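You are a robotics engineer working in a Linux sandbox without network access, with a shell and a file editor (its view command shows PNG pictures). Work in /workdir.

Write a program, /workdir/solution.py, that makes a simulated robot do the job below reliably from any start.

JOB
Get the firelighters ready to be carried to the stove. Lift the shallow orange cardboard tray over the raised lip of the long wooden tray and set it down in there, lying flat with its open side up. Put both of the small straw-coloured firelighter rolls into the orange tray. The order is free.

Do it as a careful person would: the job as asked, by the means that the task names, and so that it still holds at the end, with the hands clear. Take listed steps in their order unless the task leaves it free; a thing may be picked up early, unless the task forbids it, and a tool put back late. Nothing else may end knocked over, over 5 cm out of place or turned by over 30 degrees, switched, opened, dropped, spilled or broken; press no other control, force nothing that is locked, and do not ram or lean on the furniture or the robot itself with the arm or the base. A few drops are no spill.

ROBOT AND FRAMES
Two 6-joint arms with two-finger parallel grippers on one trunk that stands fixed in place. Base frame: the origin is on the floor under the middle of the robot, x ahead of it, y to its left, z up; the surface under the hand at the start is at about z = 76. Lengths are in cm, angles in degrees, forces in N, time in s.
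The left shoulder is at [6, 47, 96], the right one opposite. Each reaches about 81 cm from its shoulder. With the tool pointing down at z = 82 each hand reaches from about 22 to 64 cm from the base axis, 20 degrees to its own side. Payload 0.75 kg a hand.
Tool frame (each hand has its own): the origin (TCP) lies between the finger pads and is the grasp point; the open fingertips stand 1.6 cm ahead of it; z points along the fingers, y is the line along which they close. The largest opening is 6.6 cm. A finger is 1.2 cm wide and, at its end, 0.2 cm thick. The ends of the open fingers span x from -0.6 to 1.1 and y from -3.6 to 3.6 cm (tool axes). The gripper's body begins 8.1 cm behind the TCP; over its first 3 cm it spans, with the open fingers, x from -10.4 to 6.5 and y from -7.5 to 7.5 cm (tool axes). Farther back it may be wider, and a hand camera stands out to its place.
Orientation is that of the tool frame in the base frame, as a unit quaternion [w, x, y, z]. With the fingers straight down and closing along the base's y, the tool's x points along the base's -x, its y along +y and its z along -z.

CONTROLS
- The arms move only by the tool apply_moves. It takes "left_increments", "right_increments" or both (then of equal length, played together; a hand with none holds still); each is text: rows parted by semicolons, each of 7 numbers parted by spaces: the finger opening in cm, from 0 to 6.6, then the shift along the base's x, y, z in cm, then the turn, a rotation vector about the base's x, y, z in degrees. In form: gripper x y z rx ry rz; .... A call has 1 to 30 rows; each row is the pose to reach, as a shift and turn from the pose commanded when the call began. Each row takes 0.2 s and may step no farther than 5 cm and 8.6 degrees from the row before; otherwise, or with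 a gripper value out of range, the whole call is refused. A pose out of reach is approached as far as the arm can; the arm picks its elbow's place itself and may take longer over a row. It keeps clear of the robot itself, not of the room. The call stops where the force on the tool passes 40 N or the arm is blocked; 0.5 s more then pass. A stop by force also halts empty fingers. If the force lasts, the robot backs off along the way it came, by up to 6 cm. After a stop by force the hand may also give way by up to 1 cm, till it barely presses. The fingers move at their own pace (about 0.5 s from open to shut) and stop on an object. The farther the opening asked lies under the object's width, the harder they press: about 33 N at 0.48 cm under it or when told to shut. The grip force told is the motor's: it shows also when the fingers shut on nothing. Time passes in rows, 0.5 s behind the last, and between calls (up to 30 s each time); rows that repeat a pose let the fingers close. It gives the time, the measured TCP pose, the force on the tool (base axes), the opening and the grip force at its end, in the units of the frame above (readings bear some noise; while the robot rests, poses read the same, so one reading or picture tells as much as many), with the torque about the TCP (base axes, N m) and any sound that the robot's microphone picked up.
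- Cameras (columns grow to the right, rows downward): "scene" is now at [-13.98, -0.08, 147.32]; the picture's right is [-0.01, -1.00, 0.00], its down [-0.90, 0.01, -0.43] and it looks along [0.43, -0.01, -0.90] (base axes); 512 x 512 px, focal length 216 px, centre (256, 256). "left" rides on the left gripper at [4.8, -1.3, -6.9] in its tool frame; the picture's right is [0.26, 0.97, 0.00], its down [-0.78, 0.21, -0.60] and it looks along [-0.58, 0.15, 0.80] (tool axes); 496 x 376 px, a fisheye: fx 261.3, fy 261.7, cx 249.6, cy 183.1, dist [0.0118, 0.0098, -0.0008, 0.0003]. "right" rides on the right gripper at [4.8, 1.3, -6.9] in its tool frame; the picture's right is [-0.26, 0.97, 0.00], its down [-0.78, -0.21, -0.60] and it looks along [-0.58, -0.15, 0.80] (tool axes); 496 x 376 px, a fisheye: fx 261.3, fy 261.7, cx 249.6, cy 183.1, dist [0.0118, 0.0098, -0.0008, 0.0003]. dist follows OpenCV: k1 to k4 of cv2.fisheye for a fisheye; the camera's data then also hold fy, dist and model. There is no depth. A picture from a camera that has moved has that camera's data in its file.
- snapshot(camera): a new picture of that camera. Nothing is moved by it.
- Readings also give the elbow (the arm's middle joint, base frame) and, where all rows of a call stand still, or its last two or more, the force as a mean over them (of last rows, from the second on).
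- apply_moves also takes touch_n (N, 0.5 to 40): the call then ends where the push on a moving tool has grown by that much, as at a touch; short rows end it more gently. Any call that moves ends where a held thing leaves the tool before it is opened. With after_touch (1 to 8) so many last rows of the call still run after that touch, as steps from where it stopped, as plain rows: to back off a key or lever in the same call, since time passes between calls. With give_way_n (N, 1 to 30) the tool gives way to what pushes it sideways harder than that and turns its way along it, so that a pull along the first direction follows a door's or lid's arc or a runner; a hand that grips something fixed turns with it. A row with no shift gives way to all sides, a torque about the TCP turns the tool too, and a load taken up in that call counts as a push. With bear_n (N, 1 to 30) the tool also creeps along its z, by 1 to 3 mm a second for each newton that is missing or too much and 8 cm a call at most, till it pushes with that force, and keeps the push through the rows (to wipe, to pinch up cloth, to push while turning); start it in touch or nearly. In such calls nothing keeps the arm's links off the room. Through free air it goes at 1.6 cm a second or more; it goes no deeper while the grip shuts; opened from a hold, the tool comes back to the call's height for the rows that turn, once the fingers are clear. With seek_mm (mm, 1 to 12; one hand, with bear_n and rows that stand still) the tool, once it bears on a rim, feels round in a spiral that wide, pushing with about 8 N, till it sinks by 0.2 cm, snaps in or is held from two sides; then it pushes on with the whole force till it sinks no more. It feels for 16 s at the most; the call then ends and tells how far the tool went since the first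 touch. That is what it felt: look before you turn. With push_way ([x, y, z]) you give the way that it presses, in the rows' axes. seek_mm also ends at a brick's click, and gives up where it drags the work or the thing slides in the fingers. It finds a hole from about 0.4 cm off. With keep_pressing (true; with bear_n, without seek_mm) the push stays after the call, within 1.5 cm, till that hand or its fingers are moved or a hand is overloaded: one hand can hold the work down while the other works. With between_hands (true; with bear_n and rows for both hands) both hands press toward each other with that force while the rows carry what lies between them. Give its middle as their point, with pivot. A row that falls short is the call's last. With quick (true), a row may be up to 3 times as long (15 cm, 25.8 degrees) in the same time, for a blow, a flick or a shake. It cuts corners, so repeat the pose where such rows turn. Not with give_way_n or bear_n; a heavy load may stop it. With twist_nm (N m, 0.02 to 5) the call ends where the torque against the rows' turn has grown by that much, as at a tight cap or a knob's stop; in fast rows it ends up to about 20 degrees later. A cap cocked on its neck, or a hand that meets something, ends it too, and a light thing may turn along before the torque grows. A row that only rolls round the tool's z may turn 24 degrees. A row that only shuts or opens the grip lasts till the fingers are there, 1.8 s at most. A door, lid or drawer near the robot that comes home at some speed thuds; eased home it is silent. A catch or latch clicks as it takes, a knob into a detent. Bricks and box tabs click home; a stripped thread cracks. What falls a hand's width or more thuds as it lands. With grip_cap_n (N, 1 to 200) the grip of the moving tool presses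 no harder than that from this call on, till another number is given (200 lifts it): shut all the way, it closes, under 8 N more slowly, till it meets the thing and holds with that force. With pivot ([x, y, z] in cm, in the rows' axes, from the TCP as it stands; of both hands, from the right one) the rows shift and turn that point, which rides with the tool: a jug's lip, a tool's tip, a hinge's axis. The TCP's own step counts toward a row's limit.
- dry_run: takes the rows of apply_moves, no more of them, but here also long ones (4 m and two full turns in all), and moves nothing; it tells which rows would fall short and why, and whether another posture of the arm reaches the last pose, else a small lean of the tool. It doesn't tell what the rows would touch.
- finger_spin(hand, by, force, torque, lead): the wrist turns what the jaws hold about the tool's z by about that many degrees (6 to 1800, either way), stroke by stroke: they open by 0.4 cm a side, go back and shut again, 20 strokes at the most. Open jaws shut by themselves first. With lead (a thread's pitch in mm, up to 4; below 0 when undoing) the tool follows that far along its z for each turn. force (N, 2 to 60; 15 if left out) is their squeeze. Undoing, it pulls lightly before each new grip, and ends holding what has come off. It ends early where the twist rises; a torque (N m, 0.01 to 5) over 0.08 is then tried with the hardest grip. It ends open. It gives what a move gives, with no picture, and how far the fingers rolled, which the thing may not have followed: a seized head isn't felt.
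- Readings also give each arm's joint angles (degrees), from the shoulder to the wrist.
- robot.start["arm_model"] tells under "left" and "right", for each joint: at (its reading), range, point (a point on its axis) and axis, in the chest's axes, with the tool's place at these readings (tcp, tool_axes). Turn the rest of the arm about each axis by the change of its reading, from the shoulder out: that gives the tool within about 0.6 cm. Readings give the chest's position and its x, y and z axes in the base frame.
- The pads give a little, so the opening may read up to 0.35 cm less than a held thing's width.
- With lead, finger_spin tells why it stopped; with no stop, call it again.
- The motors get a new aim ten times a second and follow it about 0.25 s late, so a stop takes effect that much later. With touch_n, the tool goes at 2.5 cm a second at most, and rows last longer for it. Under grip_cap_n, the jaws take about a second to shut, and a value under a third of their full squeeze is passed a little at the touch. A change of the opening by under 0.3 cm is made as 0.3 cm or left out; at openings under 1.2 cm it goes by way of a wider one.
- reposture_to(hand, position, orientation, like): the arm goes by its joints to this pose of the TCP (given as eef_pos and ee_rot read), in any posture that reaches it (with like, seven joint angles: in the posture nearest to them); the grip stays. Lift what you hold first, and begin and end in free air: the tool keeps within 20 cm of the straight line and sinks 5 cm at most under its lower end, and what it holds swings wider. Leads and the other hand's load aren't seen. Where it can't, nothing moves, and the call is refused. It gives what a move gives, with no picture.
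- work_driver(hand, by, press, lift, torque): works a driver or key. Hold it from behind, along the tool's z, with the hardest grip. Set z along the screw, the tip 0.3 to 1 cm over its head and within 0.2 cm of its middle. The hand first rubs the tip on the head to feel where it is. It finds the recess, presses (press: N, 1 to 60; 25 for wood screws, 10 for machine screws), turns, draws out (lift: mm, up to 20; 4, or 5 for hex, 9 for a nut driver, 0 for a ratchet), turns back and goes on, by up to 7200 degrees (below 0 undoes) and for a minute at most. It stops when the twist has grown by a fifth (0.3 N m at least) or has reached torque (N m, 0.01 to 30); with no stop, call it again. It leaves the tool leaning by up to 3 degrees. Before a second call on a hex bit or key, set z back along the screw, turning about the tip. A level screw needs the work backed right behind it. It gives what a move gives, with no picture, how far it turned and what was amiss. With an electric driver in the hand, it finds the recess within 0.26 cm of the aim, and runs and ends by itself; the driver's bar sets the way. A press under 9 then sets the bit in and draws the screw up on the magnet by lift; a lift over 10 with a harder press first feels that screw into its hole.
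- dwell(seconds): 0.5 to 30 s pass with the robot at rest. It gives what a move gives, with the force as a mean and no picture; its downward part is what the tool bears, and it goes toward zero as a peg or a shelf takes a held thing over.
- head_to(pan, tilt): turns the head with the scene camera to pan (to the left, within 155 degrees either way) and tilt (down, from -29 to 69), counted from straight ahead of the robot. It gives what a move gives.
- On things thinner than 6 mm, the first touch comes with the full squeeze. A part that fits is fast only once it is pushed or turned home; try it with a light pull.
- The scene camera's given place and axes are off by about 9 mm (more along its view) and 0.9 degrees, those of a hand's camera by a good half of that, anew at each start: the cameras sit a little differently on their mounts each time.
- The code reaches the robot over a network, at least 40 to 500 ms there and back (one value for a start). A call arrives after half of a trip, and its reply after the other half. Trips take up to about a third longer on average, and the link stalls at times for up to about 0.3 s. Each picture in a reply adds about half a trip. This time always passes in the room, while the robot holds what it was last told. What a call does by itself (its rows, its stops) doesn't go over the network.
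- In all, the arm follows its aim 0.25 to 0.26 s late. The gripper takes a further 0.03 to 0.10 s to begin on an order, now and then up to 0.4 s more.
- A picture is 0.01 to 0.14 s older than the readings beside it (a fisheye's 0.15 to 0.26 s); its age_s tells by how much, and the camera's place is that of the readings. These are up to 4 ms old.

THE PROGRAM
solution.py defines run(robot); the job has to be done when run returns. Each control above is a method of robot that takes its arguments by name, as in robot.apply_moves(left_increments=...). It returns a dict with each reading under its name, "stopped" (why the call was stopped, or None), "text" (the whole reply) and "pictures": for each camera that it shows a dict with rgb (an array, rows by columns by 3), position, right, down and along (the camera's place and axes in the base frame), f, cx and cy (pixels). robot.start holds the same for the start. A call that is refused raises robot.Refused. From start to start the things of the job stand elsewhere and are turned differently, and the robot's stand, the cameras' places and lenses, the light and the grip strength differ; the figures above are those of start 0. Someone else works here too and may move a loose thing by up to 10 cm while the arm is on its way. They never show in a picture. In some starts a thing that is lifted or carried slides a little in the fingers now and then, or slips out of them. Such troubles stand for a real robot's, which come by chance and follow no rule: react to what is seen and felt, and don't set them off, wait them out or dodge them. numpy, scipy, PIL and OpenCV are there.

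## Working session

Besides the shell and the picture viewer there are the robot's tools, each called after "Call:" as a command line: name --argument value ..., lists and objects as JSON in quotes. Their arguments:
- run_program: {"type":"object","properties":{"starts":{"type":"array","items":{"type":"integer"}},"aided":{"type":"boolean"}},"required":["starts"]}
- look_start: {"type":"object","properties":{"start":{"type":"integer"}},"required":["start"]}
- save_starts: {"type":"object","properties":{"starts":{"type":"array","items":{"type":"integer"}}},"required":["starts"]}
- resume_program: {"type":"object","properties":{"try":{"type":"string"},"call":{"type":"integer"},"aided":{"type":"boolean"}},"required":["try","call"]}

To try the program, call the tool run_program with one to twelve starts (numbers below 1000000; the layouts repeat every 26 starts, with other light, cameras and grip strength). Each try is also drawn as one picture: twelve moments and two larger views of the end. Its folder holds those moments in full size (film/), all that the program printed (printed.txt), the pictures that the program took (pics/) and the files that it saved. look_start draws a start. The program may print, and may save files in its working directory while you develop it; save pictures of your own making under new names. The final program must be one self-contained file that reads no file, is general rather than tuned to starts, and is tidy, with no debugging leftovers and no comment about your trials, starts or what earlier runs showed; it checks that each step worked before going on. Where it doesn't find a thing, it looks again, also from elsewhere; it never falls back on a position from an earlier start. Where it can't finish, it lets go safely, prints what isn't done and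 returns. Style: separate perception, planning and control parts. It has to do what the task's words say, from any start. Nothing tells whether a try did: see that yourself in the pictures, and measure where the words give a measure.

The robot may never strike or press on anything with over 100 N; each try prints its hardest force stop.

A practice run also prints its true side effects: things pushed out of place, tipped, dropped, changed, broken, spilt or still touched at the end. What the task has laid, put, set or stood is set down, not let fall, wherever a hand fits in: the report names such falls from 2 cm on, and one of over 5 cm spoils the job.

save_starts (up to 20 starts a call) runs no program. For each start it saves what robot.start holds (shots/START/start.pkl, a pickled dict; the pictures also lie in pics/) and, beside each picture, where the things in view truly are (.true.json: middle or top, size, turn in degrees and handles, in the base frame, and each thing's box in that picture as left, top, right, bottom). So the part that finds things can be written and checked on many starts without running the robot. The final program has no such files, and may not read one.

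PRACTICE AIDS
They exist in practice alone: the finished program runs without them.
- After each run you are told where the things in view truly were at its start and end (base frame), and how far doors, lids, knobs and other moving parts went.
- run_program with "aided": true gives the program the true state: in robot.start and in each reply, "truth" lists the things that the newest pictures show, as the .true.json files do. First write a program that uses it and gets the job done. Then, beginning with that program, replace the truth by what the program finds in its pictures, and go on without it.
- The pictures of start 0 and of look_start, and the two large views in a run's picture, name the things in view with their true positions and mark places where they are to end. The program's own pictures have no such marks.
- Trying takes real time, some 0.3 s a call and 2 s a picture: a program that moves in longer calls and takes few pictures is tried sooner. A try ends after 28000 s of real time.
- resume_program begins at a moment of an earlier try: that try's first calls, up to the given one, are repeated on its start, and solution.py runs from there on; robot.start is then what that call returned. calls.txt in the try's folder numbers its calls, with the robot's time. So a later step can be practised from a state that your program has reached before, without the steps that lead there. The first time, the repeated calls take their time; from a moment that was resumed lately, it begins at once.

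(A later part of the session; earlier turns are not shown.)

Call:
run_program --starts '[0,3,6,7]' --aided true

```text
start 0: the program ran to its end; ended at 199 s after 147 calls; force stops 0; side effects: none; picture: runs/005_start0/film.png
truly, at the start (base frame, cm): firelighter carton middle [37.9, -13.1, 77.0], turned 138.0 degrees; kindling tray middle [43.9, 15.3, 78.5], turned 73.0 degrees; firelighter middle [25.7, -3.2, 77.3], turned -114.0 degrees; firelighter middle [27.4, 7.5, 77.3], turned 9.0 degrees; photo slide middle [50.0, -13.5, 76.1], turned -90.0 degrees; photo slide middle [50.0, -20.0, 76.1], turned -89.0 degrees; money jar lid middle [59.9, -32.0, 89.8], turned to -0.0 degrees (shut 0.0, open 110.0); photo slide middle [57.0, -13.5, 76.1], turned -92.0 degrees; money jar zero button middle [63.0, -32.0, 90.9], slid to -0.0 (shut 0.0, open 0.2); photo slide middle [57.0, -20.0, 76.1], turned -87.0 degrees; battery tester button middle [52.0, 38.0, 78.4], slid to -0.0 (shut 0.0, open 0.2); counting money jar middle [60.5, -32.0, 83.0], turned -90.0 degrees; slide viewer switch middle [66.9, 2.5, 84.9], turned to -0.0 degrees (shut 0.0, open 24.0); slide viewer middle [64.3, 0.0, 80.2], turned 90.0 degrees; coin middle [49.0, -41.0, 76.1], turned -30.0 degrees; battery tester middle [54.0, 40.0, 77.3], turned -90.0 degrees
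truly, at the end (base frame, cm): firelighter carton middle [48.7, 13.6, 77.8], turned -107.0 degrees; kindling tray middle [50.1, 13.9, 78.5], turned 73.0 degrees; firelighter middle [46.4, 10.4, 78.5], turned -17.0 degrees; firelighter middle [49.4, 15.4, 78.5], turned -15.0 degrees; tin of metal polish middle [31.0, -59.0, 77.1], turned -90.0 degrees; coin middle [49.0, -41.0, 76.1], turned -30.0 degrees; battery tester button middle [52.0, 38.0, 78.4], slid to -0.0 (shut 0.0, open 0.2); coin middle [49.5, -44.6, 76.1], turned -30.0 degrees; coin middle [48.5, -48.2, 76.1], turned -30.0 degrees; money jar lid middle [59.9, -32.0, 89.8], turned to -0.0 degrees (shut 0.0, open 110.0); battery tester middle [54.0, 40.0, 77.3], turned -90.0 degrees; coin middle [53.0, -41.0, 76.1], turned -30.0 degrees; coin middle [53.8, -44.6, 76.1], turned -30.0 degrees; coin middle [52.9, -48.2, 76.1], turned -30.0 degrees; money jar zero button middle [63.0, -32.0, 90.9], slid to -0.0 (shut 0.0, open 0.2); photo slide middle [50.0, -20.0, 76.1], turned -89.0 degrees
truly, parts that move: money jar lid turns from 0 (shut) to 110 (open) degrees: -0 at the start, -0 to -0 on the way, -0 at the end; money jar zero button slides from 0 (shut) to 2 (open) mm: -0 at the start, -0 to -0 on the way, -0 at the end; battery tester button slides from 0 (shut) to 2 (open) mm: -0 at the start, -0 to -0 on the way, -0 at the end; slide viewer switch turns from 0 (shut) to 24 (open) degrees: -0 at the start, -0 to -0 on the way, -0 at the end; music box lid turns from 0 (shut) to 95 (open) degrees: -0 at the start, -0 to -0 on the way, -0 at the end
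 by as much as was asked; the commanded pose now lies on the row's line, as far along as th"]
  grasp err [-0.2   0.14 -0.24  0.63  0.74 -0.05] False gap 2.32 8.7
  lifted True 7.4 2.32 [('carton', [48.9, 13.6, 77.8], -107.0, 0), ('g tray', [50.1, 13.9, 78.5], 73.0, 0), ('ighter', [25.7, -3.2, 77.3], -114.0, 0), ('ighter', [27.4, 7.2, 84.9], 10.0, 1)]
  carried True [-0.4  0.1  0.2 -0.5  0.5  0.1] 2.32 [('carton', [48.9, 13.6, 77.8], -107.0, 0), ('g tray', [50.1, 13.9, 78.5], 73.0, 0), ('ighter', [25.7, -3.2, 77.3], -114.0, 0), ('ighter', [49.8, 15.3, 86.4], -16.0, 2)]
   # 118 _run_module_as_main/_run_code/come_down ["left joints allow a turn about the tool's z of: [190.0, -150.0]", "stopped in row 4 (left hand): the force on the tool changed by as much as was asked; the commanded pose now lies on the row's line, as far along as th"]
  down False [-0.41  0.11  1.26  0.3   2.04  0.32] 2.32 [('carton', [48.9, 13.6, 77.8], -107.0, 0), ('g tray', [50.1, 13.9, 78.5], 73.0, 0), ('ighter', [25.7, -3.2, 77.3], -114.0, 0), ('ighter', [49.7, 15.3, 79.5], -16.0, 6)]
SURVEY [('carton', [48.9, 13.6, 77.8], -107.0, 0), ('g tray', [50.1, 13.9, 78.5], 73.0, 0), ('ighter', [25.7, -3.2, 77.3], -114.0, 0), ('ighter', [49.5, 15.3, 78.5], -15.0, 0)]
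PLAN 125 left firelighter roll [26.1 -2.3 78.2] -> [47.1 10.9 79.2] cost 3.6 lean 7.0 True
  grasp err [-0.02  0.04  0.09  0.03 -0.02 -0.21] True gap 2.32 7.3
  lifted True 7.5 2.32 [('carton', [48.9, 13.6, 77.8], -107.0, 0), ('g tray', [50.1, 13.9, 78.5], 73.0, 0), ('ighter', [25.4, -2.6, 84.8], -113.0, 2), ('ighter', [49.5, 15.3, 78.5], -15.0, 0)]
  carried True [-0.4  0.1  1.  -0.3  0.4 -0.3] 2.32 [('carton', [48.9, 13.6, 77.8], -107.0, 0), ('g tray', [50.1, 13.9, 78.5], 73.0, 0), ('ighter', [46.6, 10.2, 87.2], -17.0, 2), ('ighter', [49.5, 15.3, 78.5], -15.0, 0)]
   # 141 _run_module_as_main/_run_code/come_down ["left joints allow a turn about the tool's z of: [200.0, -140.0]", "stopped in row 8 (left hand): the force on the tool changed by as much as was asked; the commanded pose now lies on the row's line, as far along as th"]
  down False [-0.51  0.28  0.18  0.6   0.19  0.22] 2.32 [('carton', [48.7, 13.6, 77.8], -107.0, 0), ('g tray', [50.1, 13.9, 78.5], 73.0, 0), ('ighter', [46.4, 10.4, 78.5], -17.0, 1), ('ighter', [49.4, 15.4, 78.5], -15.0, 0)]
SURVEY [('carton', [48.7, 13.6, 77.8], -107.0, 0), ('g tray', [50.1, 13.9, 78.5], 73.0, 0), ('ighter', [46.4, 10.4, 78.5], -17.0, 0), ('ighter', [49.4, 15.4, 78.5], -15.0, 0)]
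DONE

start 3: the program ran to its end; ended at 106 s after 78 calls; force stops 0; side effects: none; picture: runs/005_start3/film.png
truly, at the start (base frame, cm): firelighter carton middle [43.0, -15.0, 77.0], turned -180.0 degrees; kindling tray middle [44.1, 7.2, 78.5], turned -100.0 degrees; firelighter middle [30.0, -8.3, 77.3], turned 113.0 degrees; firelighter middle [23.8, 11.2, 77.3], turned 157.0 degrees; photo slide middle [50.0, -23.5, 76.1], turned -90.0 degrees; battery tester middle [54.0, 30.0, 77.3], turned -90.0 degrees; rechargeable battery middle [61.0, 22.0, 76.7], turned 180.0 degrees; photo slide middle [50.0, -30.0, 76.1], turned -89.0 degrees; slide viewer switch middle [66.9, -7.5, 84.9], turned to -0.0 degrees (shut 0.0, open 24.0); photo slide middle [57.0, -23.5, 76.1], turned -92.0 degrees; rechargeable battery middle [65.0, 22.0, 76.7], turned 180.0 degrees; slide viewer middle [64.3, -10.0, 80.2], turned 90.0 degrees; photo slide middle [57.0, -30.0, 76.1], turned -87.0 degrees; money jar lid middle [59.9, -42.0, 89.8], turned to -0.0 degrees (shut 0.0, open 110.0); money jar zero button middle [63.0, -42.0, 90.9], slid to -0.0 (shut 0.0, open 0.2)
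truly, at the end (base frame, cm): firelighter carton middle [42.8, 4.5, 77.8], turned 79.0 degrees; kindling tray middle [44.1, 7.2, 78.5], turned -100.0 degrees; firelighter middle [41.6, 1.5, 78.5], turned 166.0 degrees; firelighter middle [43.7, 7.1, 78.5], turned -15.0 degrees; lantern crank middle [33.0, 66.0, 79.4], turned to 0.0 degrees (shut 0.0, open 360.0); battery tester button middle [52.0, 28.0, 78.4], slid to -0.0 (shut 0.0, open 0.2); photo slide middle [50.0, -30.0, 76.1], turned -89.0 degrees; money jar lid middle [59.9, -42.0, 89.8], turned to -0.0 degrees (shut 0.0, open 110.0); nutcracker lever middle [55.0, 61.3, 92.8], turned to -0.0 degrees (shut 0.0, open 61.0); coin middle [49.0, -51.0, 76.1], turned -30.0 degrees; battery tester middle [54.0, 30.0, 77.3], turned -90.0 degrees; wind-up lantern middle [33.0, 73.0, 86.9], turned -90.0 degrees; photo slide middle [50.0, -23.5, 76.1], turned -90.0 degrees; money jar zero button middle [63.0, -42.0, 90.9], slid to -0.0 (shut 0.0, open 0.2); coin middle [49.5, -54.6, 76.1], turned -30.0 degrees; tin of metal polish middle [31.0, -69.0, 77.1], turned -90.0 degrees
truly, parts that move: slide viewer switch turns from 0 (shut) to 24 (open) degrees: -0 at the start, -0 to -0 on the way, -0 at the end; money jar lid turns from 0 (shut) to 110 (open) degrees: -0 at the start, -0 to -0 on the way, -0 at the end; money jar zero button slides from 0 (shut) to 2 (open) mm: -0 at the start, -0 to -0 on the way, -0 at the end; lantern crank turns from 0 (shut) to 360 (open) degrees: 0 at the start, 0 to 0 on the way, 0 at the end; nutcracker lever turns from 0 (shut) to 61 (open) degrees: -0 at the start, -0 to -0 on the way, -0 at the end; lantern switch turns from 0 (shut) to 24 (open) degrees: -0 at the start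, -0 to -0 on the way, -0 at the end; battery tester button slides from 0 (shut) to 2 (open) mm: -0 at the start, -0 to -0 on the way, -0 at the end
), ('g tray', [44.1, 7.2, 78.5], -100.0, 0), ('ighter', [30.0, -8.3, 77.3], 113.0, 0), ('ighter', [23.8, 11.2, 77.3], 157.0, 0)]
SURVEY [('carton', [43.4, 4.4, 77.8], 79.0, 0), ('g tray', [44.1, 7.2, 78.5], -100.0, 0), ('ighter', [30.0, -8.3, 77.3], 113.0, 0), ('ighter', [23.8, 11.2, 77.3], 157.0, 0)]
PLAN 31 left firelighter roll [25.1 10.6 78.1] -> [42.4  7.  79.1] cost 1.6 lean 7.0 False
  grasp err [ 0.04 -0.02 -0.03  0.2  -0.14  0.21] True gap 2.35 7.3
  lifted True 7.7 2.34 [('carton', [43.4, 4.4, 77.8], 79.0, 0), ('g tray', [44.1, 7.2, 78.5], -100.0, 0), ('ighter', [30.0, -8.3, 77.3], 113.0, 0), ('ighter', [24.0, 12.3, 85.2], 153.0, 4)]
  carried True [-0.3  0.1  0.   1.5  0.9  0.5] 2.34 [('carton', [43.4, 4.4, 77.8], 79.0, 0), ('g tray', [44.1, 7.2, 78.5], -100.0, 0), ('ighter', [30.0, -8.3, 77.3], 113.0, 0), ('ighter', [44.1, 6.9, 86.5], -13.0, 8)]
  down True [-0.06 -0.05 -0.09  0.33 -0.18 -0.25] 2.34 [('carton', [43.4, 4.4, 77.8], 79.0, 0), ('g tray', [44.1, 7.2, 78.5], -100.0, 0), ('ighter', [30.0, -8.3, 77.3], 113.0, 0), ('ighter', [44.3, 6.7, 78.5], -15.0, 4)]
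SURVEY [('carton', [42.8, 4.5, 77.8], 79.0, 0), ('g tray', [44.1, 7.2, 78.5], -100.0, 0), ('ighter', [30.0, -8.3, 77.3], 113.0, 0), ('ighter', [43.7, 7.1, 78.5], -15.0, 0)]
PLAN 56 right firelighter roll [29.4 -7.5 78.5] -> [41.4  2.1 79.5] cost 3.8 lean 11.0 True
  grasp err [-0.03 -0.06 -0.17 -0.05 -0.11  0.17] True gap 2.37 6.6
  lifted True 8.6 2.34 [('carton', [42.8, 4.5, 77.8], 79.0, 0), ('g tray', [44.1, 7.2, 78.5], -100.0, 0), ('ighter', [28.9, -9.0, 86.3], 110.0, 3), ('ighter', [43.7, 7.1, 78.5], -15.0, 0)]
  carried True [-0.3 -0.2  0.9 -0.4 -0.1  0.1] 2.34 [('carton', [42.8, 4.5, 77.8], 79.0, 0), ('g tray', [44.1, 7.2, 78.5], -100.0, 0), ('ighter', [41.5, 1.7, 87.8], 168.0, 10), ('ighter', [43.7, 7.1, 78.5], -15.0, 0)]
   # 72 _run_module_as_main/_run_code/come_down ["right joints allow a turn about the tool's z of: [100.0, -240.0]", "stopped in row 5 (right hand): the force on the tool changed by as much as was asked; the commanded pose now lies on the row's line, as far along as t"]
  down False [-0.24 -0.5   1.29 -0.58  1.23 -0.05] 2.34 [('carton', [42.8, 4.5, 77.8], 79.0, 0), ('g tray', [44.1, 7.2, 78.5], -100.0, 0), ('ighter', [41.6, 1.3, 80.3], 167.0, 9), ('ighter', [43.7, 7.1, 78.5], -15.0, 0)]
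SURVEY [('carton', [42.8, 4.5, 77.8], 79.0, 0), ('g tray', [44.1, 7.2, 78.5], -100.0, 0), ('ighter', [41.6, 1.5, 78.5], 166.0, 0), ('ighter', [43.7, 7.1, 78.5], -15.0, 0)]
DONE

start 6: the program ran to its end; ended at 136 s after 102 calls; force stops 0; side effects: none; picture: runs/005_start6/film.png
truly, at the start (base frame, cm): firelighter carton middle [46.8, -10.3, 77.0], turned 173.0 degrees; kindling tray middle [39.0, 16.3, 78.5], turned -87.0 degrees; firelighter middle [30.4, -5.0, 77.3], turned -162.0 degrees; firelighter middle [22.9, 2.2, 77.3], turned 125.0 degrees; battery tester button middle [52.0, 33.0, 78.4], slid to -0.0 (shut 0.0, open 0.2); photo slide middle [50.0, -18.5, 76.1], turned -90.0 degrees; battery tester middle [54.0, 35.0, 77.3], turned -90.0 degrees; photo slide middle [50.0, -25.0, 76.1], turned -89.0 degrees; rechargeable battery middle [61.0, 27.0, 76.7], turned -180.0 degrees; slide viewer switch middle [66.9, -2.5, 84.9], turned to -0.0 degrees (shut 0.0, open 24.0); photo slide middle [57.0, -18.5, 76.1], turned -92.0 degrees
truly, at the end (base frame, cm): firelighter carton middle [37.4, 17.6, 77.8], turned -85.0 degrees; kindling tray middle [39.0, 16.6, 78.5], turned -87.0 degrees; firelighter middle [36.1, 19.7, 78.5], turned 8.0 degrees; firelighter middle [37.5, 13.7, 78.5], turned -171.0 degrees; tin of metal polish middle [31.0, -64.0, 77.1], turned -90.0 degrees; coin middle [49.0, -46.0, 76.1], turned -30.0 degrees; money jar lid middle [59.9, -37.0, 89.8], turned to -0.0 degrees (shut 0.0, open 110.0); coin middle [49.6, -49.6, 76.1], turned -30.0 degrees; coin middle [48.6, -53.2, 76.1], turned -30.0 degrees; photo slide middle [50.0, -25.0, 76.1], turned -89.0 degrees; battery tester middle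 [54.0, 35.0, 77.3], turned -90.0 degrees; coin middle [53.1, -46.0, 76.1], turned -30.0 degrees; money jar zero button middle [63.0, -37.0, 90.9], slid to -0.0 (shut 0.0, open 0.2); coin middle [53.8, -49.6, 76.1], turned -30.0 degrees; photo slide middle [50.0, -18.5, 76.1], turned -90.0 degrees; counting money jar middle [60.5, -37.0, 83.0], turned -90.0 degrees
truly, parts that move: battery tester button slides from 0 (shut) to 2 (open) mm: -0 at the start, -0 to -0 on the way, -0 at the end; slide viewer switch turns from 0 (shut) to 24 (open) degrees: -0 at the start, -0 to -0 on the way, -0 at the end; lantern crank turns from 0 (shut) to 360 (open) degrees: 0 at the start, 0 to 0 on the way, 0 at the end; nutcracker lever turns from 0 (shut) to 61 (open) degrees: -0 at the start, -0 to -0 on the way, -0 at the end; money jar lid turns from 0 (shut) to 110 (open) degrees: -0 at the start, -0 to -0 on the way, -0 at the end; money jar zero button slides from 0 (shut) to 2 (open) mm: -0 at the start, -0 to -0 on the way, -0 at the end; lighter trigger slides from 0 (shut) to 4 (open) mm: -0 at the start, -0 to -0 on the way, -0 at the end
', [39.0, 16.3, 78.5], -87.0, 0), ('ighter', [30.4, -5.0, 77.3], -162.0, 0), ('ighter', [22.9, 2.2, 77.3], 125.0, 0)]
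SURVEY [('carton', [37.6, 17.2, 77.8], -85.0, 0), ('g tray', [39.0, 16.3, 78.5], -87.0, 0), ('ighter', [30.4, -5.0, 77.3], -162.0, 0), ('ighter', [22.9, 2.2, 77.3], 125.0, 0)]
PLAN 55 left firelighter roll [30.1 -4.8 78.4] -> [37.7 19.4 79.4] cost 1.1 lean 9.0 True
  grasp err [-0.04  0.08 -0.   -0.07  0.03  0.13] True gap 2.35 5.6
  lifted True 6.6 2.35 [('carton', [37.6, 17.2, 77.8], -85.0, 0), ('g tray', [39.0, 16.3, 78.5], -87.0, 0), ('ighter', [30.2, -4.6, 84.6], -159.0, 8), ('ighter', [22.9, 2.2, 77.3], 125.0, 0)]
  carried True [-0.3  0.  -0.5  0.4  1.  -0.6] 2.35 [('carton', [37.6, 17.2, 77.8], -85.0, 0), ('g tray', [39.0, 16.3, 78.5], -87.0, 0), ('ighter', [36.4, 19.1, 86.0], 8.0, 8), ('ighter', [22.9, 2.2, 77.3], 125.0, 0)]
   # 73 _run_module_as_main/_run_code/come_down ["left joints allow a turn about the tool's z of: [220.0, -120.0]", "stopped in row 9 (left hand): the force on the tool changed by as much as was asked; the commanded pose now lies on the row's line, as far along as th"]
  down False [-0.37  0.21 -0.07  0.28  0.33 -0.26] 2.35 [('carton', [37.6, 17.1, 77.8], -85.0, 0), ('g tray', [39.0, 16.3, 78.5], -87.0, 0), ('ighter', [36.3, 19.2, 78.6], 8.0, 7), ('ighter', [22.9, 2.2, 77.3], 125.0, 0)]
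SURVEY [('carton', [37.6, 17.1, 77.8], -85.0, 0), ('g tray', [39.0, 16.3, 78.5], -87.0, 0), ('ighter', [36.3, 19.3, 78.5], 8.0, 0), ('ighter', [22.9, 2.2, 77.3], 125.0, 0)]
PLAN 80 left firelighter roll [24.   1.  78.4] -> [39.5 14.4 79.4] cost 5.1 lean 17.0 True
  grasp err [-0.1   0.1  -0.27  0.11  0.25 -0.13] True gap 2.35 5.9
  lifted True 7.3 2.35 [('carton', [37.6, 17.1, 77.8], -85.0, 0), ('g tray', [39.0, 16.3, 78.5], -87.0, 0), ('ighter', [36.3, 19.3, 78.5], 8.0, 0), ('ighter', [22.2, 2.3, 85.4], 128.0, 10)]
  carried True [-0.4  0.4 -0.8  1.4  1.8 -0.5] 2.35 [('carton', [37.6, 17.1, 77.8], -85.0, 0), ('g tray', [39.0, 16.3, 78.5], -87.0, 0), ('ighter', [36.3, 19.3, 78.5], 8.0, 0), ('ighter', [37.4, 14.1, 86.1], -172.0, 9)]
  down True [-0.13 -0.08 -0.39 -0.36 -0.26 -0.24] 2.35 [('carton', [37.6, 17.3, 77.8], -85.0, 0), ('g tray', [39.0, 16.6, 78.5], -87.0, 0), ('ighter', [36.3, 19.5, 78.5], 8.0, 0), ('ighter', [37.7, 13.6, 78.6], -171.0, 10)]
SURVEY [('carton', [37.4, 17.6, 77.8], -85.0, 0), ('g tray', [39.0, 16.6, 78.5], -87.0, 0), ('ighter', [36.1, 19.7, 78.5], 8.0, 0), ('ighter', [37.5, 13.7, 78.5], -171.0, 0)]
DONE

start 7: the program ran to its end; ended at 123 s after 78 calls; force stops 0; side effects: none; picture: runs/005_start7/film.png
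truly, at the start (base frame, cm): firelighter carton middle [45.4, -13.2, 77.0], turned -169.0 degrees; kindling tray middle [43.0, 9.0, 78.5], turned 90.0 degrees; firelighter middle [22.6, -4.7, 77.3], turned 154.0 degrees; firelighter middle [23.8, 10.8, 77.3], turned 48.0 degrees; photo slide middle [50.0, -23.5, 76.1], turned -90.0 degrees; photo slide middle [50.0, -30.0, 76.1], turned -89.0 degrees; photo slide middle [57.0, -23.5, 76.1], turned -92.0 degrees; battery tester button middle [52.0, 28.0, 78.4], slid to -0.0 (shut 0.0, open 0.2); money jar lid middle [59.9, -42.0, 89.8], turned to -0.0 degrees (shut 0.0, open 110.0); photo slide middle [57.0, -30.0, 76.1], turned -87.0 degrees; slide viewer switch middle [66.9, -7.5, 84.9], turned to -0.0 degrees (shut 0.0, open 24.0); slide viewer middle [64.3, -10.0, 80.2], turned 90.0 degrees; money jar zero button middle [63.0, -42.0, 90.9], slid to -0.0 (shut 0.0, open 0.2); battery tester middle [54.0, 30.0, 77.3], turned -90.0 degrees
truly, at the end (base frame, cm): firelighter carton middle [42.8, 7.1, 77.8], turned -91.0 degrees; kindling tray middle [43.0, 9.0, 78.5], turned 90.0 degrees; firelighter middle [42.5, 10.8, 78.5], turned 175.0 degrees; firelighter middle [43.7, 5.2, 78.5], turned 176.0 degrees; lantern crank middle [33.0, 66.1, 79.4], turned to 0.0 degrees (shut 0.0, open 360.0); battery tester button middle [52.0, 28.0, 78.4], slid to -0.0 (shut 0.0, open 0.2); photo slide middle [50.0, -30.0, 76.1], turned -89.0 degrees; money jar lid middle [59.9, -42.0, 89.8], turned to -0.0 degrees (shut 0.0, open 110.0); coin middle [49.0, -51.0, 76.1], turned -30.0 degrees; battery tester middle [54.0, 30.0, 77.3], turned -90.0 degrees; wind-up lantern middle [33.0, 73.0, 86.9], turned -90.0 degrees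; photo slide middle [50.0, -23.5, 76.1], turned -90.0 degrees; money jar zero button middle [63.0, -42.0, 90.9], slid to -0.0 (shut 0.0, open 0.2); coin middle [49.6, -54.6, 76.1], turned -30.0 degrees; tin of metal polish middle [31.0, -69.0, 77.1], turned -90.0 degrees; coin middle [53.1, -51.0, 76.1], turned -30.0 degrees
truly, parts that move: battery tester button slides from 0 (shut) to 2 (open) mm: -0 at the start, -0 to -0 on the way, -0 at the end; money jar lid turns from 0 (shut) to 110 (open) degrees: -0 at the start, -0 to -0 on the way, -0 at the end; slide viewer switch turns from 0 (shut) to 24 (open) degrees: -0 at the start, -0 to -0 on the way, -0 at the end; money jar zero button slides from 0 (shut) to 2 (open) mm: -0 at the start, -0 to -0 on the way, -0 at the end; lantern crank turns from 0 (shut) to 360 (open) degrees: 0 at the start, 0 to 0 on the way, 0 at the end; nutcracker lever turns from 0 (shut) to 61 (open) degrees: -0 at the start, -0 to -0 on the way, -0 at the end; lantern switch turns from 0 (shut) to 24 (open) degrees: -0 at the start, -0 to -0 on the way, -0 at the end; lighter trigger slides from 0 (shut) to 4 (open) mm: -0 at the start, -0 to -0 on the way, -0 at the end
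ighter', [23.8, 10.8, 77.3], 48.0, 0)]
PLAN 33 left firelighter roll [24.8 11.5 78.6] -> [41.7  4.5 79.6] cost 2.6 lean 17.0 True
  grasp err [-0.08  0.02  0.12 -0.3  -0.09  0.03] True gap 2.33 8.1
  lifted True 7.6 2.33 [('carton', [42.9, 6.6, 77.8], -92.0, 0), ('g tray', [43.0, 9.0, 78.5], 90.0, 0), ('ighter', [22.6, -4.7, 77.3], 154.0, 0), ('ighter', [23.1, 11.7, 85.1], 44.0, 13)]
  carried True [-0.5  0.5 -0.4  1.   0.8 -0.2] 2.33 [('carton', [42.9, 6.6, 77.8], -92.0, 0), ('g tray', [43.0, 9.0, 78.5], 90.0, 0), ('ighter', [22.6, -4.7, 77.3], 154.0, 0), ('ighter', [43.8, 5.1, 86.2], 175.0, 5)]
   # 49 _run_module_as_main/_run_code/come_down ["left joints allow a turn about the tool's z of: [230.0, -120.0]", "stopped in row 8 (left hand): the force on the tool changed by as much as was asked; the commanded pose now lies on the row's line, as far along as th"]
  down False [-0.12 -0.04  0.13  0.11 -0.22 -0.  ] 2.33 [('carton', [43.0, 6.5, 77.8], -92.0, 0), ('g tray', [43.0, 9.0, 78.5], 90.0, 0), ('ighter', [22.6, -4.7, 77.3], 154.0, 0), ('ighter', [43.9, 4.7, 79.2], 175.0, 15)]
SURVEY [('carton', [43.0, 6.5, 77.8], -92.0, 0), ('g tray', [43.0, 9.0, 78.5], 90.0, 0), ('ighter', [22.6, -4.7, 77.3], 154.0, 0), ('ighter', [43.9, 4.6, 78.5], 176.0, 0)]
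PLAN 56 left firelighter roll [24.  -5.1 78.4] -> [44.6  9.8 79.4] cost 4.1 lean 11.0 True
   # 62 _run_module_as_main/_run_code/come_down ["left joints allow a turn about the tool's z of: [210.0, -140.0]", "stopped in row 8 (left hand): the force on the tool changed by as much as was asked; the commanded pose now lies on the row's line, as far along as th"]
  grasp err [-0.06 -0.07  0.19 -0.09  0.18  0.41] False gap 2.35 5.6
  lifted True 7.2 2.35 [('carton', [43.0, 6.5, 77.8], -92.0, 0), ('g tray', [43.0, 9.0, 78.5], 90.0, 0), ('ighter', [23.0, -3.4, 84.6], 151.0, 5), ('ighter', [43.9, 4.6, 78.5], 176.0, 0)]
  carried True [ 0.1 -0.3  0.8 -0.5 -0.8  0.6] 2.35 [('carton', [43.0, 6.5, 77.8], -92.0, 0), ('g tray', [43.0, 9.0, 78.5], 90.0, 0), ('ighter', [43.2, 10.1, 87.1], 175.0, 6), ('ighter', [43.9, 4.6, 78.5], 176.0, 0)]
  down True [-0.21 -0.23  0.01 -0.22 -0.15 -0.19] 2.35 [('carton', [43.1, 6.5, 77.8], -92.0, 0), ('g tray', [43.0, 9.0, 78.5], 90.0, 0), ('ighter', [42.8, 10.3, 78.5], 174.0, 4), ('ighter', [44.0, 4.6, 78.5], 176.0, 0)]
SURVEY [('carton', [42.8, 7.1, 77.8], -91.0, 0), ('g tray', [43.0, 9.0, 78.5], 90.0, 0), ('ighter', [42.5, 10.8, 78.5], 175.0, 0), ('ighter', [43.7, 5.2, 78.5], 176.0, 0)]
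DONE
```

```bash
cd /workdir; grep -v "^   #" runs/005_start0/printed.txt | sed "s/, ('ighter.*//" | cut -c1-200 | head -32; grep -h "PLAN" runs/005_*/printed.txt | grep False; python3 - <<'E'
import pickle
L=pickle.load(open('runs/005_start3/log.pkl','rb'))
for i,(n,k,o,tag) in enumerate(L):
    if n=='dry_run': print(i,o['text'][:300])
    if n=='head_to': print(i,list(o['pictures']),o['text'][-60:])
L=pickle.load(open('runs/005_start0/log.pkl','rb'))
last={}
for i,(n,k,o,tag) in enumerate(L):
    if o['pictures']:
        for t in o['truth']:
            if t['name'] in('kindling tray','firelighter carton'):
                if t['name'] in last and sum(abs(a-b) for a,b in zip(last[t['name']],t['centre']))>1 and t['centre'][2] in (77.0,78.5): print(i,t['name'],last[t['name']],t['centre'],hand)
                last[t['name']]=t['centre']
    if 'left_eef_pos' in o: hand=(o['time_s'],o['left_eef_pos'],o['right_eef_pos'],o['left_finger_gap'],o['right_finger_gap'])
E
```

```text
SURVEY [('carton', [37.9, -13.1, 77.0], 138.0, 0), ('g tray', [43.9, 15.3, 78.5], 73.0, 0)
PLAN 5 right orange tray [33.  -8.3 78.2] -> [32.3 -3.1 78.2] cost 2.6 lean 0.0 True
  grasp err [ 0.11  0.07 -0.1   0.16  0.2   0.01] True gap 2.63 5.5
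SETBACK empty
SURVEY [('carton', [37.8, -13.2, 77.0], 139.0, 0), ('g tray', [43.9, 15.3, 78.5], 73.0, 0)
PLAN 19 right orange tray [32.8 -8.5 78.2] -> [32.3 -3.1 78.2] cost 2.7 lean 0.0 True
  grasp err [-0.01 -0.19  0.05  0.26 -0.01  0.18] True gap 0.25 8.1
  lifted True 5.0 0.25 [('carton', [37.7, -14.4, 82.1], 137.0, 2), ('g tray', [43.9, 15.3, 78.5], 73.0, 0)
  carried True [-0.1 -0.5  0.3  0.4  1.  -0.3] 0.25 [('carton', [38.6, -6.8, 83.7], 155.0, 3), ('g tray', [43.9, 15.3, 78.5], 73.0, 0)
  down True [ 0.04 -0.   -0.08 -0.19 -0.13  0.07] 0.25 [('carton', [38.9, -6.5, 77.0], 155.0, 0), ('g tray', [43.9, 15.3, 78.5], 73.0, 0)
SURVEY [('carton', [39.1, -7.1, 77.0], 156.0, 0), ('g tray', [43.9, 15.3, 78.5], 73.0, 0)
PLAN 42 left orange tray [33.2 -3.5 78.3] -> [41.   9.  78.9] cost 0.7 lean 7.0 True
  grasp err [ 0.    0.05 -0.1  -0.1   0.17 -0.32] True gap 1.96 5.6
SETBACK empty
SURVEY [('carton', [38.3, -6.5, 77.0], 156.0, 0), ('g tray', [50.1, 13.9, 78.5], 73.0, 0)
PLAN 59 left orange tray [32.4 -2.9 78.3] -> [47.2  7.6 78.9] cost 0.7 lean 7.0 True
  grasp err [-0.12  0.43  2.78  0.72  0.45  0.26] False gap 0.03 0.0
SETBACK empty
SURVEY [('carton', [38.3, -6.5, 77.0], 156.0, 0), ('g tray', [50.1, 13.9, 78.5], 73.0, 0)
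PLAN 76 left orange tray [32.4 -2.9 78.3] -> [47.2  7.6 78.9] cost 0.7 lean 7.0 True
  grasp err [-0.23  0.11 -0.08 -0.03  0.09 -0.06] False gap 0.25 8.2
  lifted True 6.8 0.25 [('carton', [38.0, -6.0, 83.8], 156.0, 1), ('g tray', [50.1, 13.9, 78.5], 73.0, 0)
  carried True [-0.4  0.1 -0.5  0.2  1.2 -0.4] 0.25 [('carton', [48.8, 13.5, 84.9], -107.0, 1), ('g tray', [50.1, 13.9, 78.5], 73.0, 0)
  down False [-0.28  0.2   1.62  0.33 -0.12  0.08] 0.25 [('carton', [48.8, 13.6, 78.7], -107.0, 2), ('g tray', [50.1, 13.9, 78.5], 73.0, 0)
SURVEY [('carton', [48.9, 13.6, 77.8], -107.0, 0), ('g tray', [50.1, 13.9, 78.5], 73.0, 0)
PLAN 102 left firelighter roll [27.6  7.5 78.1] -> [49.8 15.8 79.1] cost 0.5 lean 0.0 True
  grasp err [-0.2   0.14 -0.24  0.63  0.74 -0.05] False gap 2.32 8.7
  lifted True 7.4 2.32 [('carton', [48.9, 13.6, 77.8], -107.0, 0), ('g tray', [50.1, 13.9, 78.5], 73.0, 0)
  carried True [-0.4  0.1  0.2 -0.5  0.5  0.1] 2.32 [('carton', [48.9, 13.6, 77.8], -107.0, 0), ('g tray', [50.1, 13.9, 78.5], 73.0, 0)
  down False [-0.41  0.11  1.26  0.3   2.04  0.32] 2.32 [('carton', [48.9, 13.6, 77.8], -107.0, 0), ('g tray', [50.1, 13.9, 78.5], 73.0, 0)
SURVEY [('carton', [48.9, 13.6, 77.8], -107.0, 0), ('g tray', [50.1, 13.9, 78.5], 73.0, 0)
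PLAN 125 left firelighter roll [26.1 -2.3 78.2] -> [47.1 10.9 79.2] cost 3.6 lean 7.0 True
PLAN 31 left firelighter roll [25.1 10.6 78.1] -> [42.4  7.  79.1] cost 1.6 lean 7.0 False
3 [] 0.0, 1.0, 0.0], [0.0, 0.0, 1.0]]
head pan, tilt: [0.0, 55.0]
5 every row is in reach
31 left hand would fall short: row 16, 17, 18, 19, 20 (row 16: joint 6 at its end (1 is at the shoulder); short by 0.5 cm and 43.0 degrees; another posture of the arm reaches the last pose)
56 every row is in reach
36 firelighter carton [38.8, -6.5, 80.3] [38.9, -6.5, 77.0] (52.1, [24.03, 38.01, 103.39], [32.31, -3.15, 78.17], 6.61, 0.25)
50 kindling tray [43.9, 15.3, 78.5] [50.1, 13.9, 78.5] (69.5, [32.9, -3.56, 81.74], [24.44, -37.93, 102.46], 3.81, 6.58)
56 firelighter carton [39.1, -7.1, 77.0] [38.3, -6.5, 77.0] (80.6, [33.19, -3.16, 87.71], [24.4, -37.91, 102.49], 1.82, 6.58)
```

```bash
cd /workdir && ls -la . src dev runs && cat src/1_geometry.py
```

```text
.:
total 72
drwxr-xr-x  9 agent agent  4096 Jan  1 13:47 .
drwxr-xr-x 22 root  root   4096 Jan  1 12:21 ..
drwxr-xr-x  2 agent agent  4096 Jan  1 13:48 dev
-rw-r--r--  1 agent agent   747 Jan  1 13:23 mont.py
drwxr-xr-x  2 agent agent  4096 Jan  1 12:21 pics
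drwxr-xr-x  8 agent agent  4096 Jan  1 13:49 runs
drwxr-xr-x 42 agent agent  4096 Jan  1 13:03 shots
-rw-r--r--  1 agent agent 27596 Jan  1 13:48 solution.py
drwxr-xr-x  2 agent agent  4096 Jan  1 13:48 src
drwxr-xr-x  3 agent agent  4096 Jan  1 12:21 start0
-rw-r--r--  1 agent agent   830 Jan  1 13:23 tab.py
drwxr-xr-x  2 agent agent  4096 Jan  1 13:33 v

dev:
total 44
drwxr-xr-x 2 agent agent 4096 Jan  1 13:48 .
drwxr-xr-x 9 agent agent 4096 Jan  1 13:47 ..
-rw-r--r-- 1 agent agent 4441 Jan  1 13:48 aided_job.py
-rw-r--r-- 1 agent agent  309 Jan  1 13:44 data.py
-rw-r--r-- 1 agent agent 2031 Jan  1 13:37 geo.py
-rw-r--r-- 1 agent agent 1302 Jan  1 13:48 logtail.py
-rw-r--r-- 1 agent agent 2337 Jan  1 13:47 plantest.py
-rw-r--r-- 1 agent agent 5318 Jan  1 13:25 probe1.py
-rw-r--r-- 1 agent agent  650 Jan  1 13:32 show.py

runs:
total 32
drwxr-xr-x 8 agent agent 4096 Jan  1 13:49 .
drwxr-xr-x 9 agent agent 4096 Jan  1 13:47 ..
drwxr-xr-x 4 agent agent 4096 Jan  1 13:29 003_start0
drwxr-xr-x 4 agent agent 4096 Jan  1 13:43 004_start1
drwxr-xr-x 4 agent agent 4096 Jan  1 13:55 005_start0
drwxr-xr-x 4 agent agent 4096 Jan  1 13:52 005_start3
drwxr-xr-x 4 agent agent 4096 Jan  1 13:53 005_start6
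drwxr-xr-x 4 agent agent 4096 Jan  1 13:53 005_start7

src:
total 40
drwxr-xr-x 2 agent agent  4096 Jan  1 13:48 .
drwxr-xr-x 9 agent agent  4096 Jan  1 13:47 ..
-rw-r--r-- 1 agent agent  4884 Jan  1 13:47 1_geometry.py
-rw-r--r-- 1 agent agent 12440 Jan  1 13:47 3_planning.py
-rw-r--r-- 1 agent agent  4529 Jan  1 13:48 4_arm.py
"""Set the orange cardboard tray into the wooden tray and lay both firelighter rolls into it.

The program repeats look - plan - act until it sees the job done:
  perception  finds the things with the head camera and measures them closely with a hand camera,
  planning    picks the hand, the grasp and the place, by way of the table if no hand reaches both,
  control     moves the arms and checks every step by sight and feel.

"Carton" is the orange cardboard tray, "tray" the wooden one. Lengths are in cm, angles in
degrees, poses are 4 x 4 matrices in the base frame.
"""
from dataclasses import dataclass, replace
from itertools import product

import cv2
import numpy as np
from scipy import ndimage
from scipy.optimize import least_squares
from scipy.spatial.transform import Rotation

# ======================================================================================
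# Geometry and the things of the job
# ======================================================================================

TABLE_Z = 76.0
UP = np.array([0.0, 0.0, 1.0])


def pose(position=(0, 0, 0), turn=(0, 0, 0)):
    """One pose or many, from positions and rotation vectors."""
    position, turn = np.broadcast_arrays(np.asarray(position, float), np.asarray(turn, float))
    out = np.zeros(position.shape[:-1] + (4, 4))
    axes = Rotation.from_rotvec(np.radians(turn).reshape(-1, 3)).as_matrix()
    out[..., :3, :3] = axes.reshape(position.shape[:-1] + (3, 3))
    out[..., :3, 3] = position
    out[..., 3, 3] = 1.0
    return out


def level_poses(x, y, z, yaw):
    x, y, z, yaw = np.broadcast_arrays(x, y, z, yaw)
    return pose(np.stack([x, y, z], -1), yaw[..., None] * UP)


def transform(frames, points):
    """Points (n, 3) carried by one pose or by each of many."""
    return points @ np.swapaxes(frames[..., :3, :3], -1, -2) + frames[..., None, :3, 3]


def shifted(frames, by):
    out = np.array(frames)
    out[..., :3, 3] += by
    return out


def difference(a, b):
    """The shift and the turn, in base axes, that lead from pose a to pose b."""
    turn = Rotation.from_matrix(b[:3, :3] @ a[:3, :3].T).as_rotvec(degrees=True)
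    return np.concatenate([b[:3, 3] - a[:3, 3], turn])


def displaced(frame, step):
    """The pose after a step of the kind that difference() gives."""
    out = shifted(frame, step[:3])
    out[:3, :3] = pose(turn=step[3:])[:3, :3] @ frame[:3, :3]
    return out


def wrapped(angle):
    return (angle + 180.0) % 360.0 - 180.0


def norm(vectors):
    return np.linalg.norm(vectors, axis=-1)


def rectangle(half_x, half_y, z, spacing=1.0):
    """Points along the outline of a level rectangle."""
    corners = np.array([[1, 1], [-1, 1], [-1, -1], [1, -1], [1, 1]]) * [half_x, half_y]
    sides = [np.linspace(a, b, int(np.ceil(norm(b - a) / spacing)), endpoint=False)
             for a, b in zip(corners, corners[1:])]
    flat = np.concatenate(sides)
    return np.column_stack([flat, np.full(len(flat), z)])


@dataclass(frozen=True)
class Shape:
    """A box; with a wall thickness it is open at the top."""
    name: str
    size: tuple
    wall: float = 0.0
    floor: float = 0.0

    @property
    def half(self):
        return np.array(self.size) / 2

    @property
    def corners(self):
        return np.array(list(product((-1, 1), repeat=3))) * self.half

    @property
    def floor_z(self):
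        return self.floor - self.half[2]


CARTON = Shape("orange tray", (14.0, 9.0, 2.0), wall=0.3, floor=0.25)
TRAY = Shape("wooden tray", (30.0, 15.0, 5.0), wall=0.7, floor=0.6)
ROLL = Shape("firelighter roll", (6.0, 2.4, 2.5))


@dataclass(eq=False)
class Thing:
    shape: Shape
    pose: np.ndarray

    @property
    def centre(self):
        return self.pose[:3, 3]

    @property
    def tilt(self):
        return np.degrees(np.arccos(np.clip(self.pose[2, 2], -1, 1)))

    @property
    def corners(self):
        return transform(self.pose, self.shape.corners)

    def local(self, points):
        return (points - self.centre) @ self.pose[:3, :3]

    def distance(self, points):
        """How far points are from the thing or, if it is open, from its walls. Room under it does not count."""
        local, half = self.local(points), self.shape.half
        over_x, over_y = np.abs(local[..., 0]) - half[0], np.abs(local[..., 1]) - half[1]
        aside = np.hypot(np.maximum(over_x, 0), np.maximum(over_y, 0))
        if self.shape.wall:
            aside = np.maximum(aside, -np.maximum(over_x, over_y) - self.shape.wall)
        return np.hypot(aside, np.maximum(local[..., 2] - half[2], 0))

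    def surrounds(self, points, slack=0.0):
        """Whether points lie within the walls, seen from above."""
        return np.all(np.abs(self.local(points)[..., :2]) <= self.shape.half[:2] - self.shape.wall + slack, axis=-1)


DECK = Thing(Shape("the robot's deck", (60.0, 140.0, 20.0)), pose((-10.9, 0.0, 73.3)))
```

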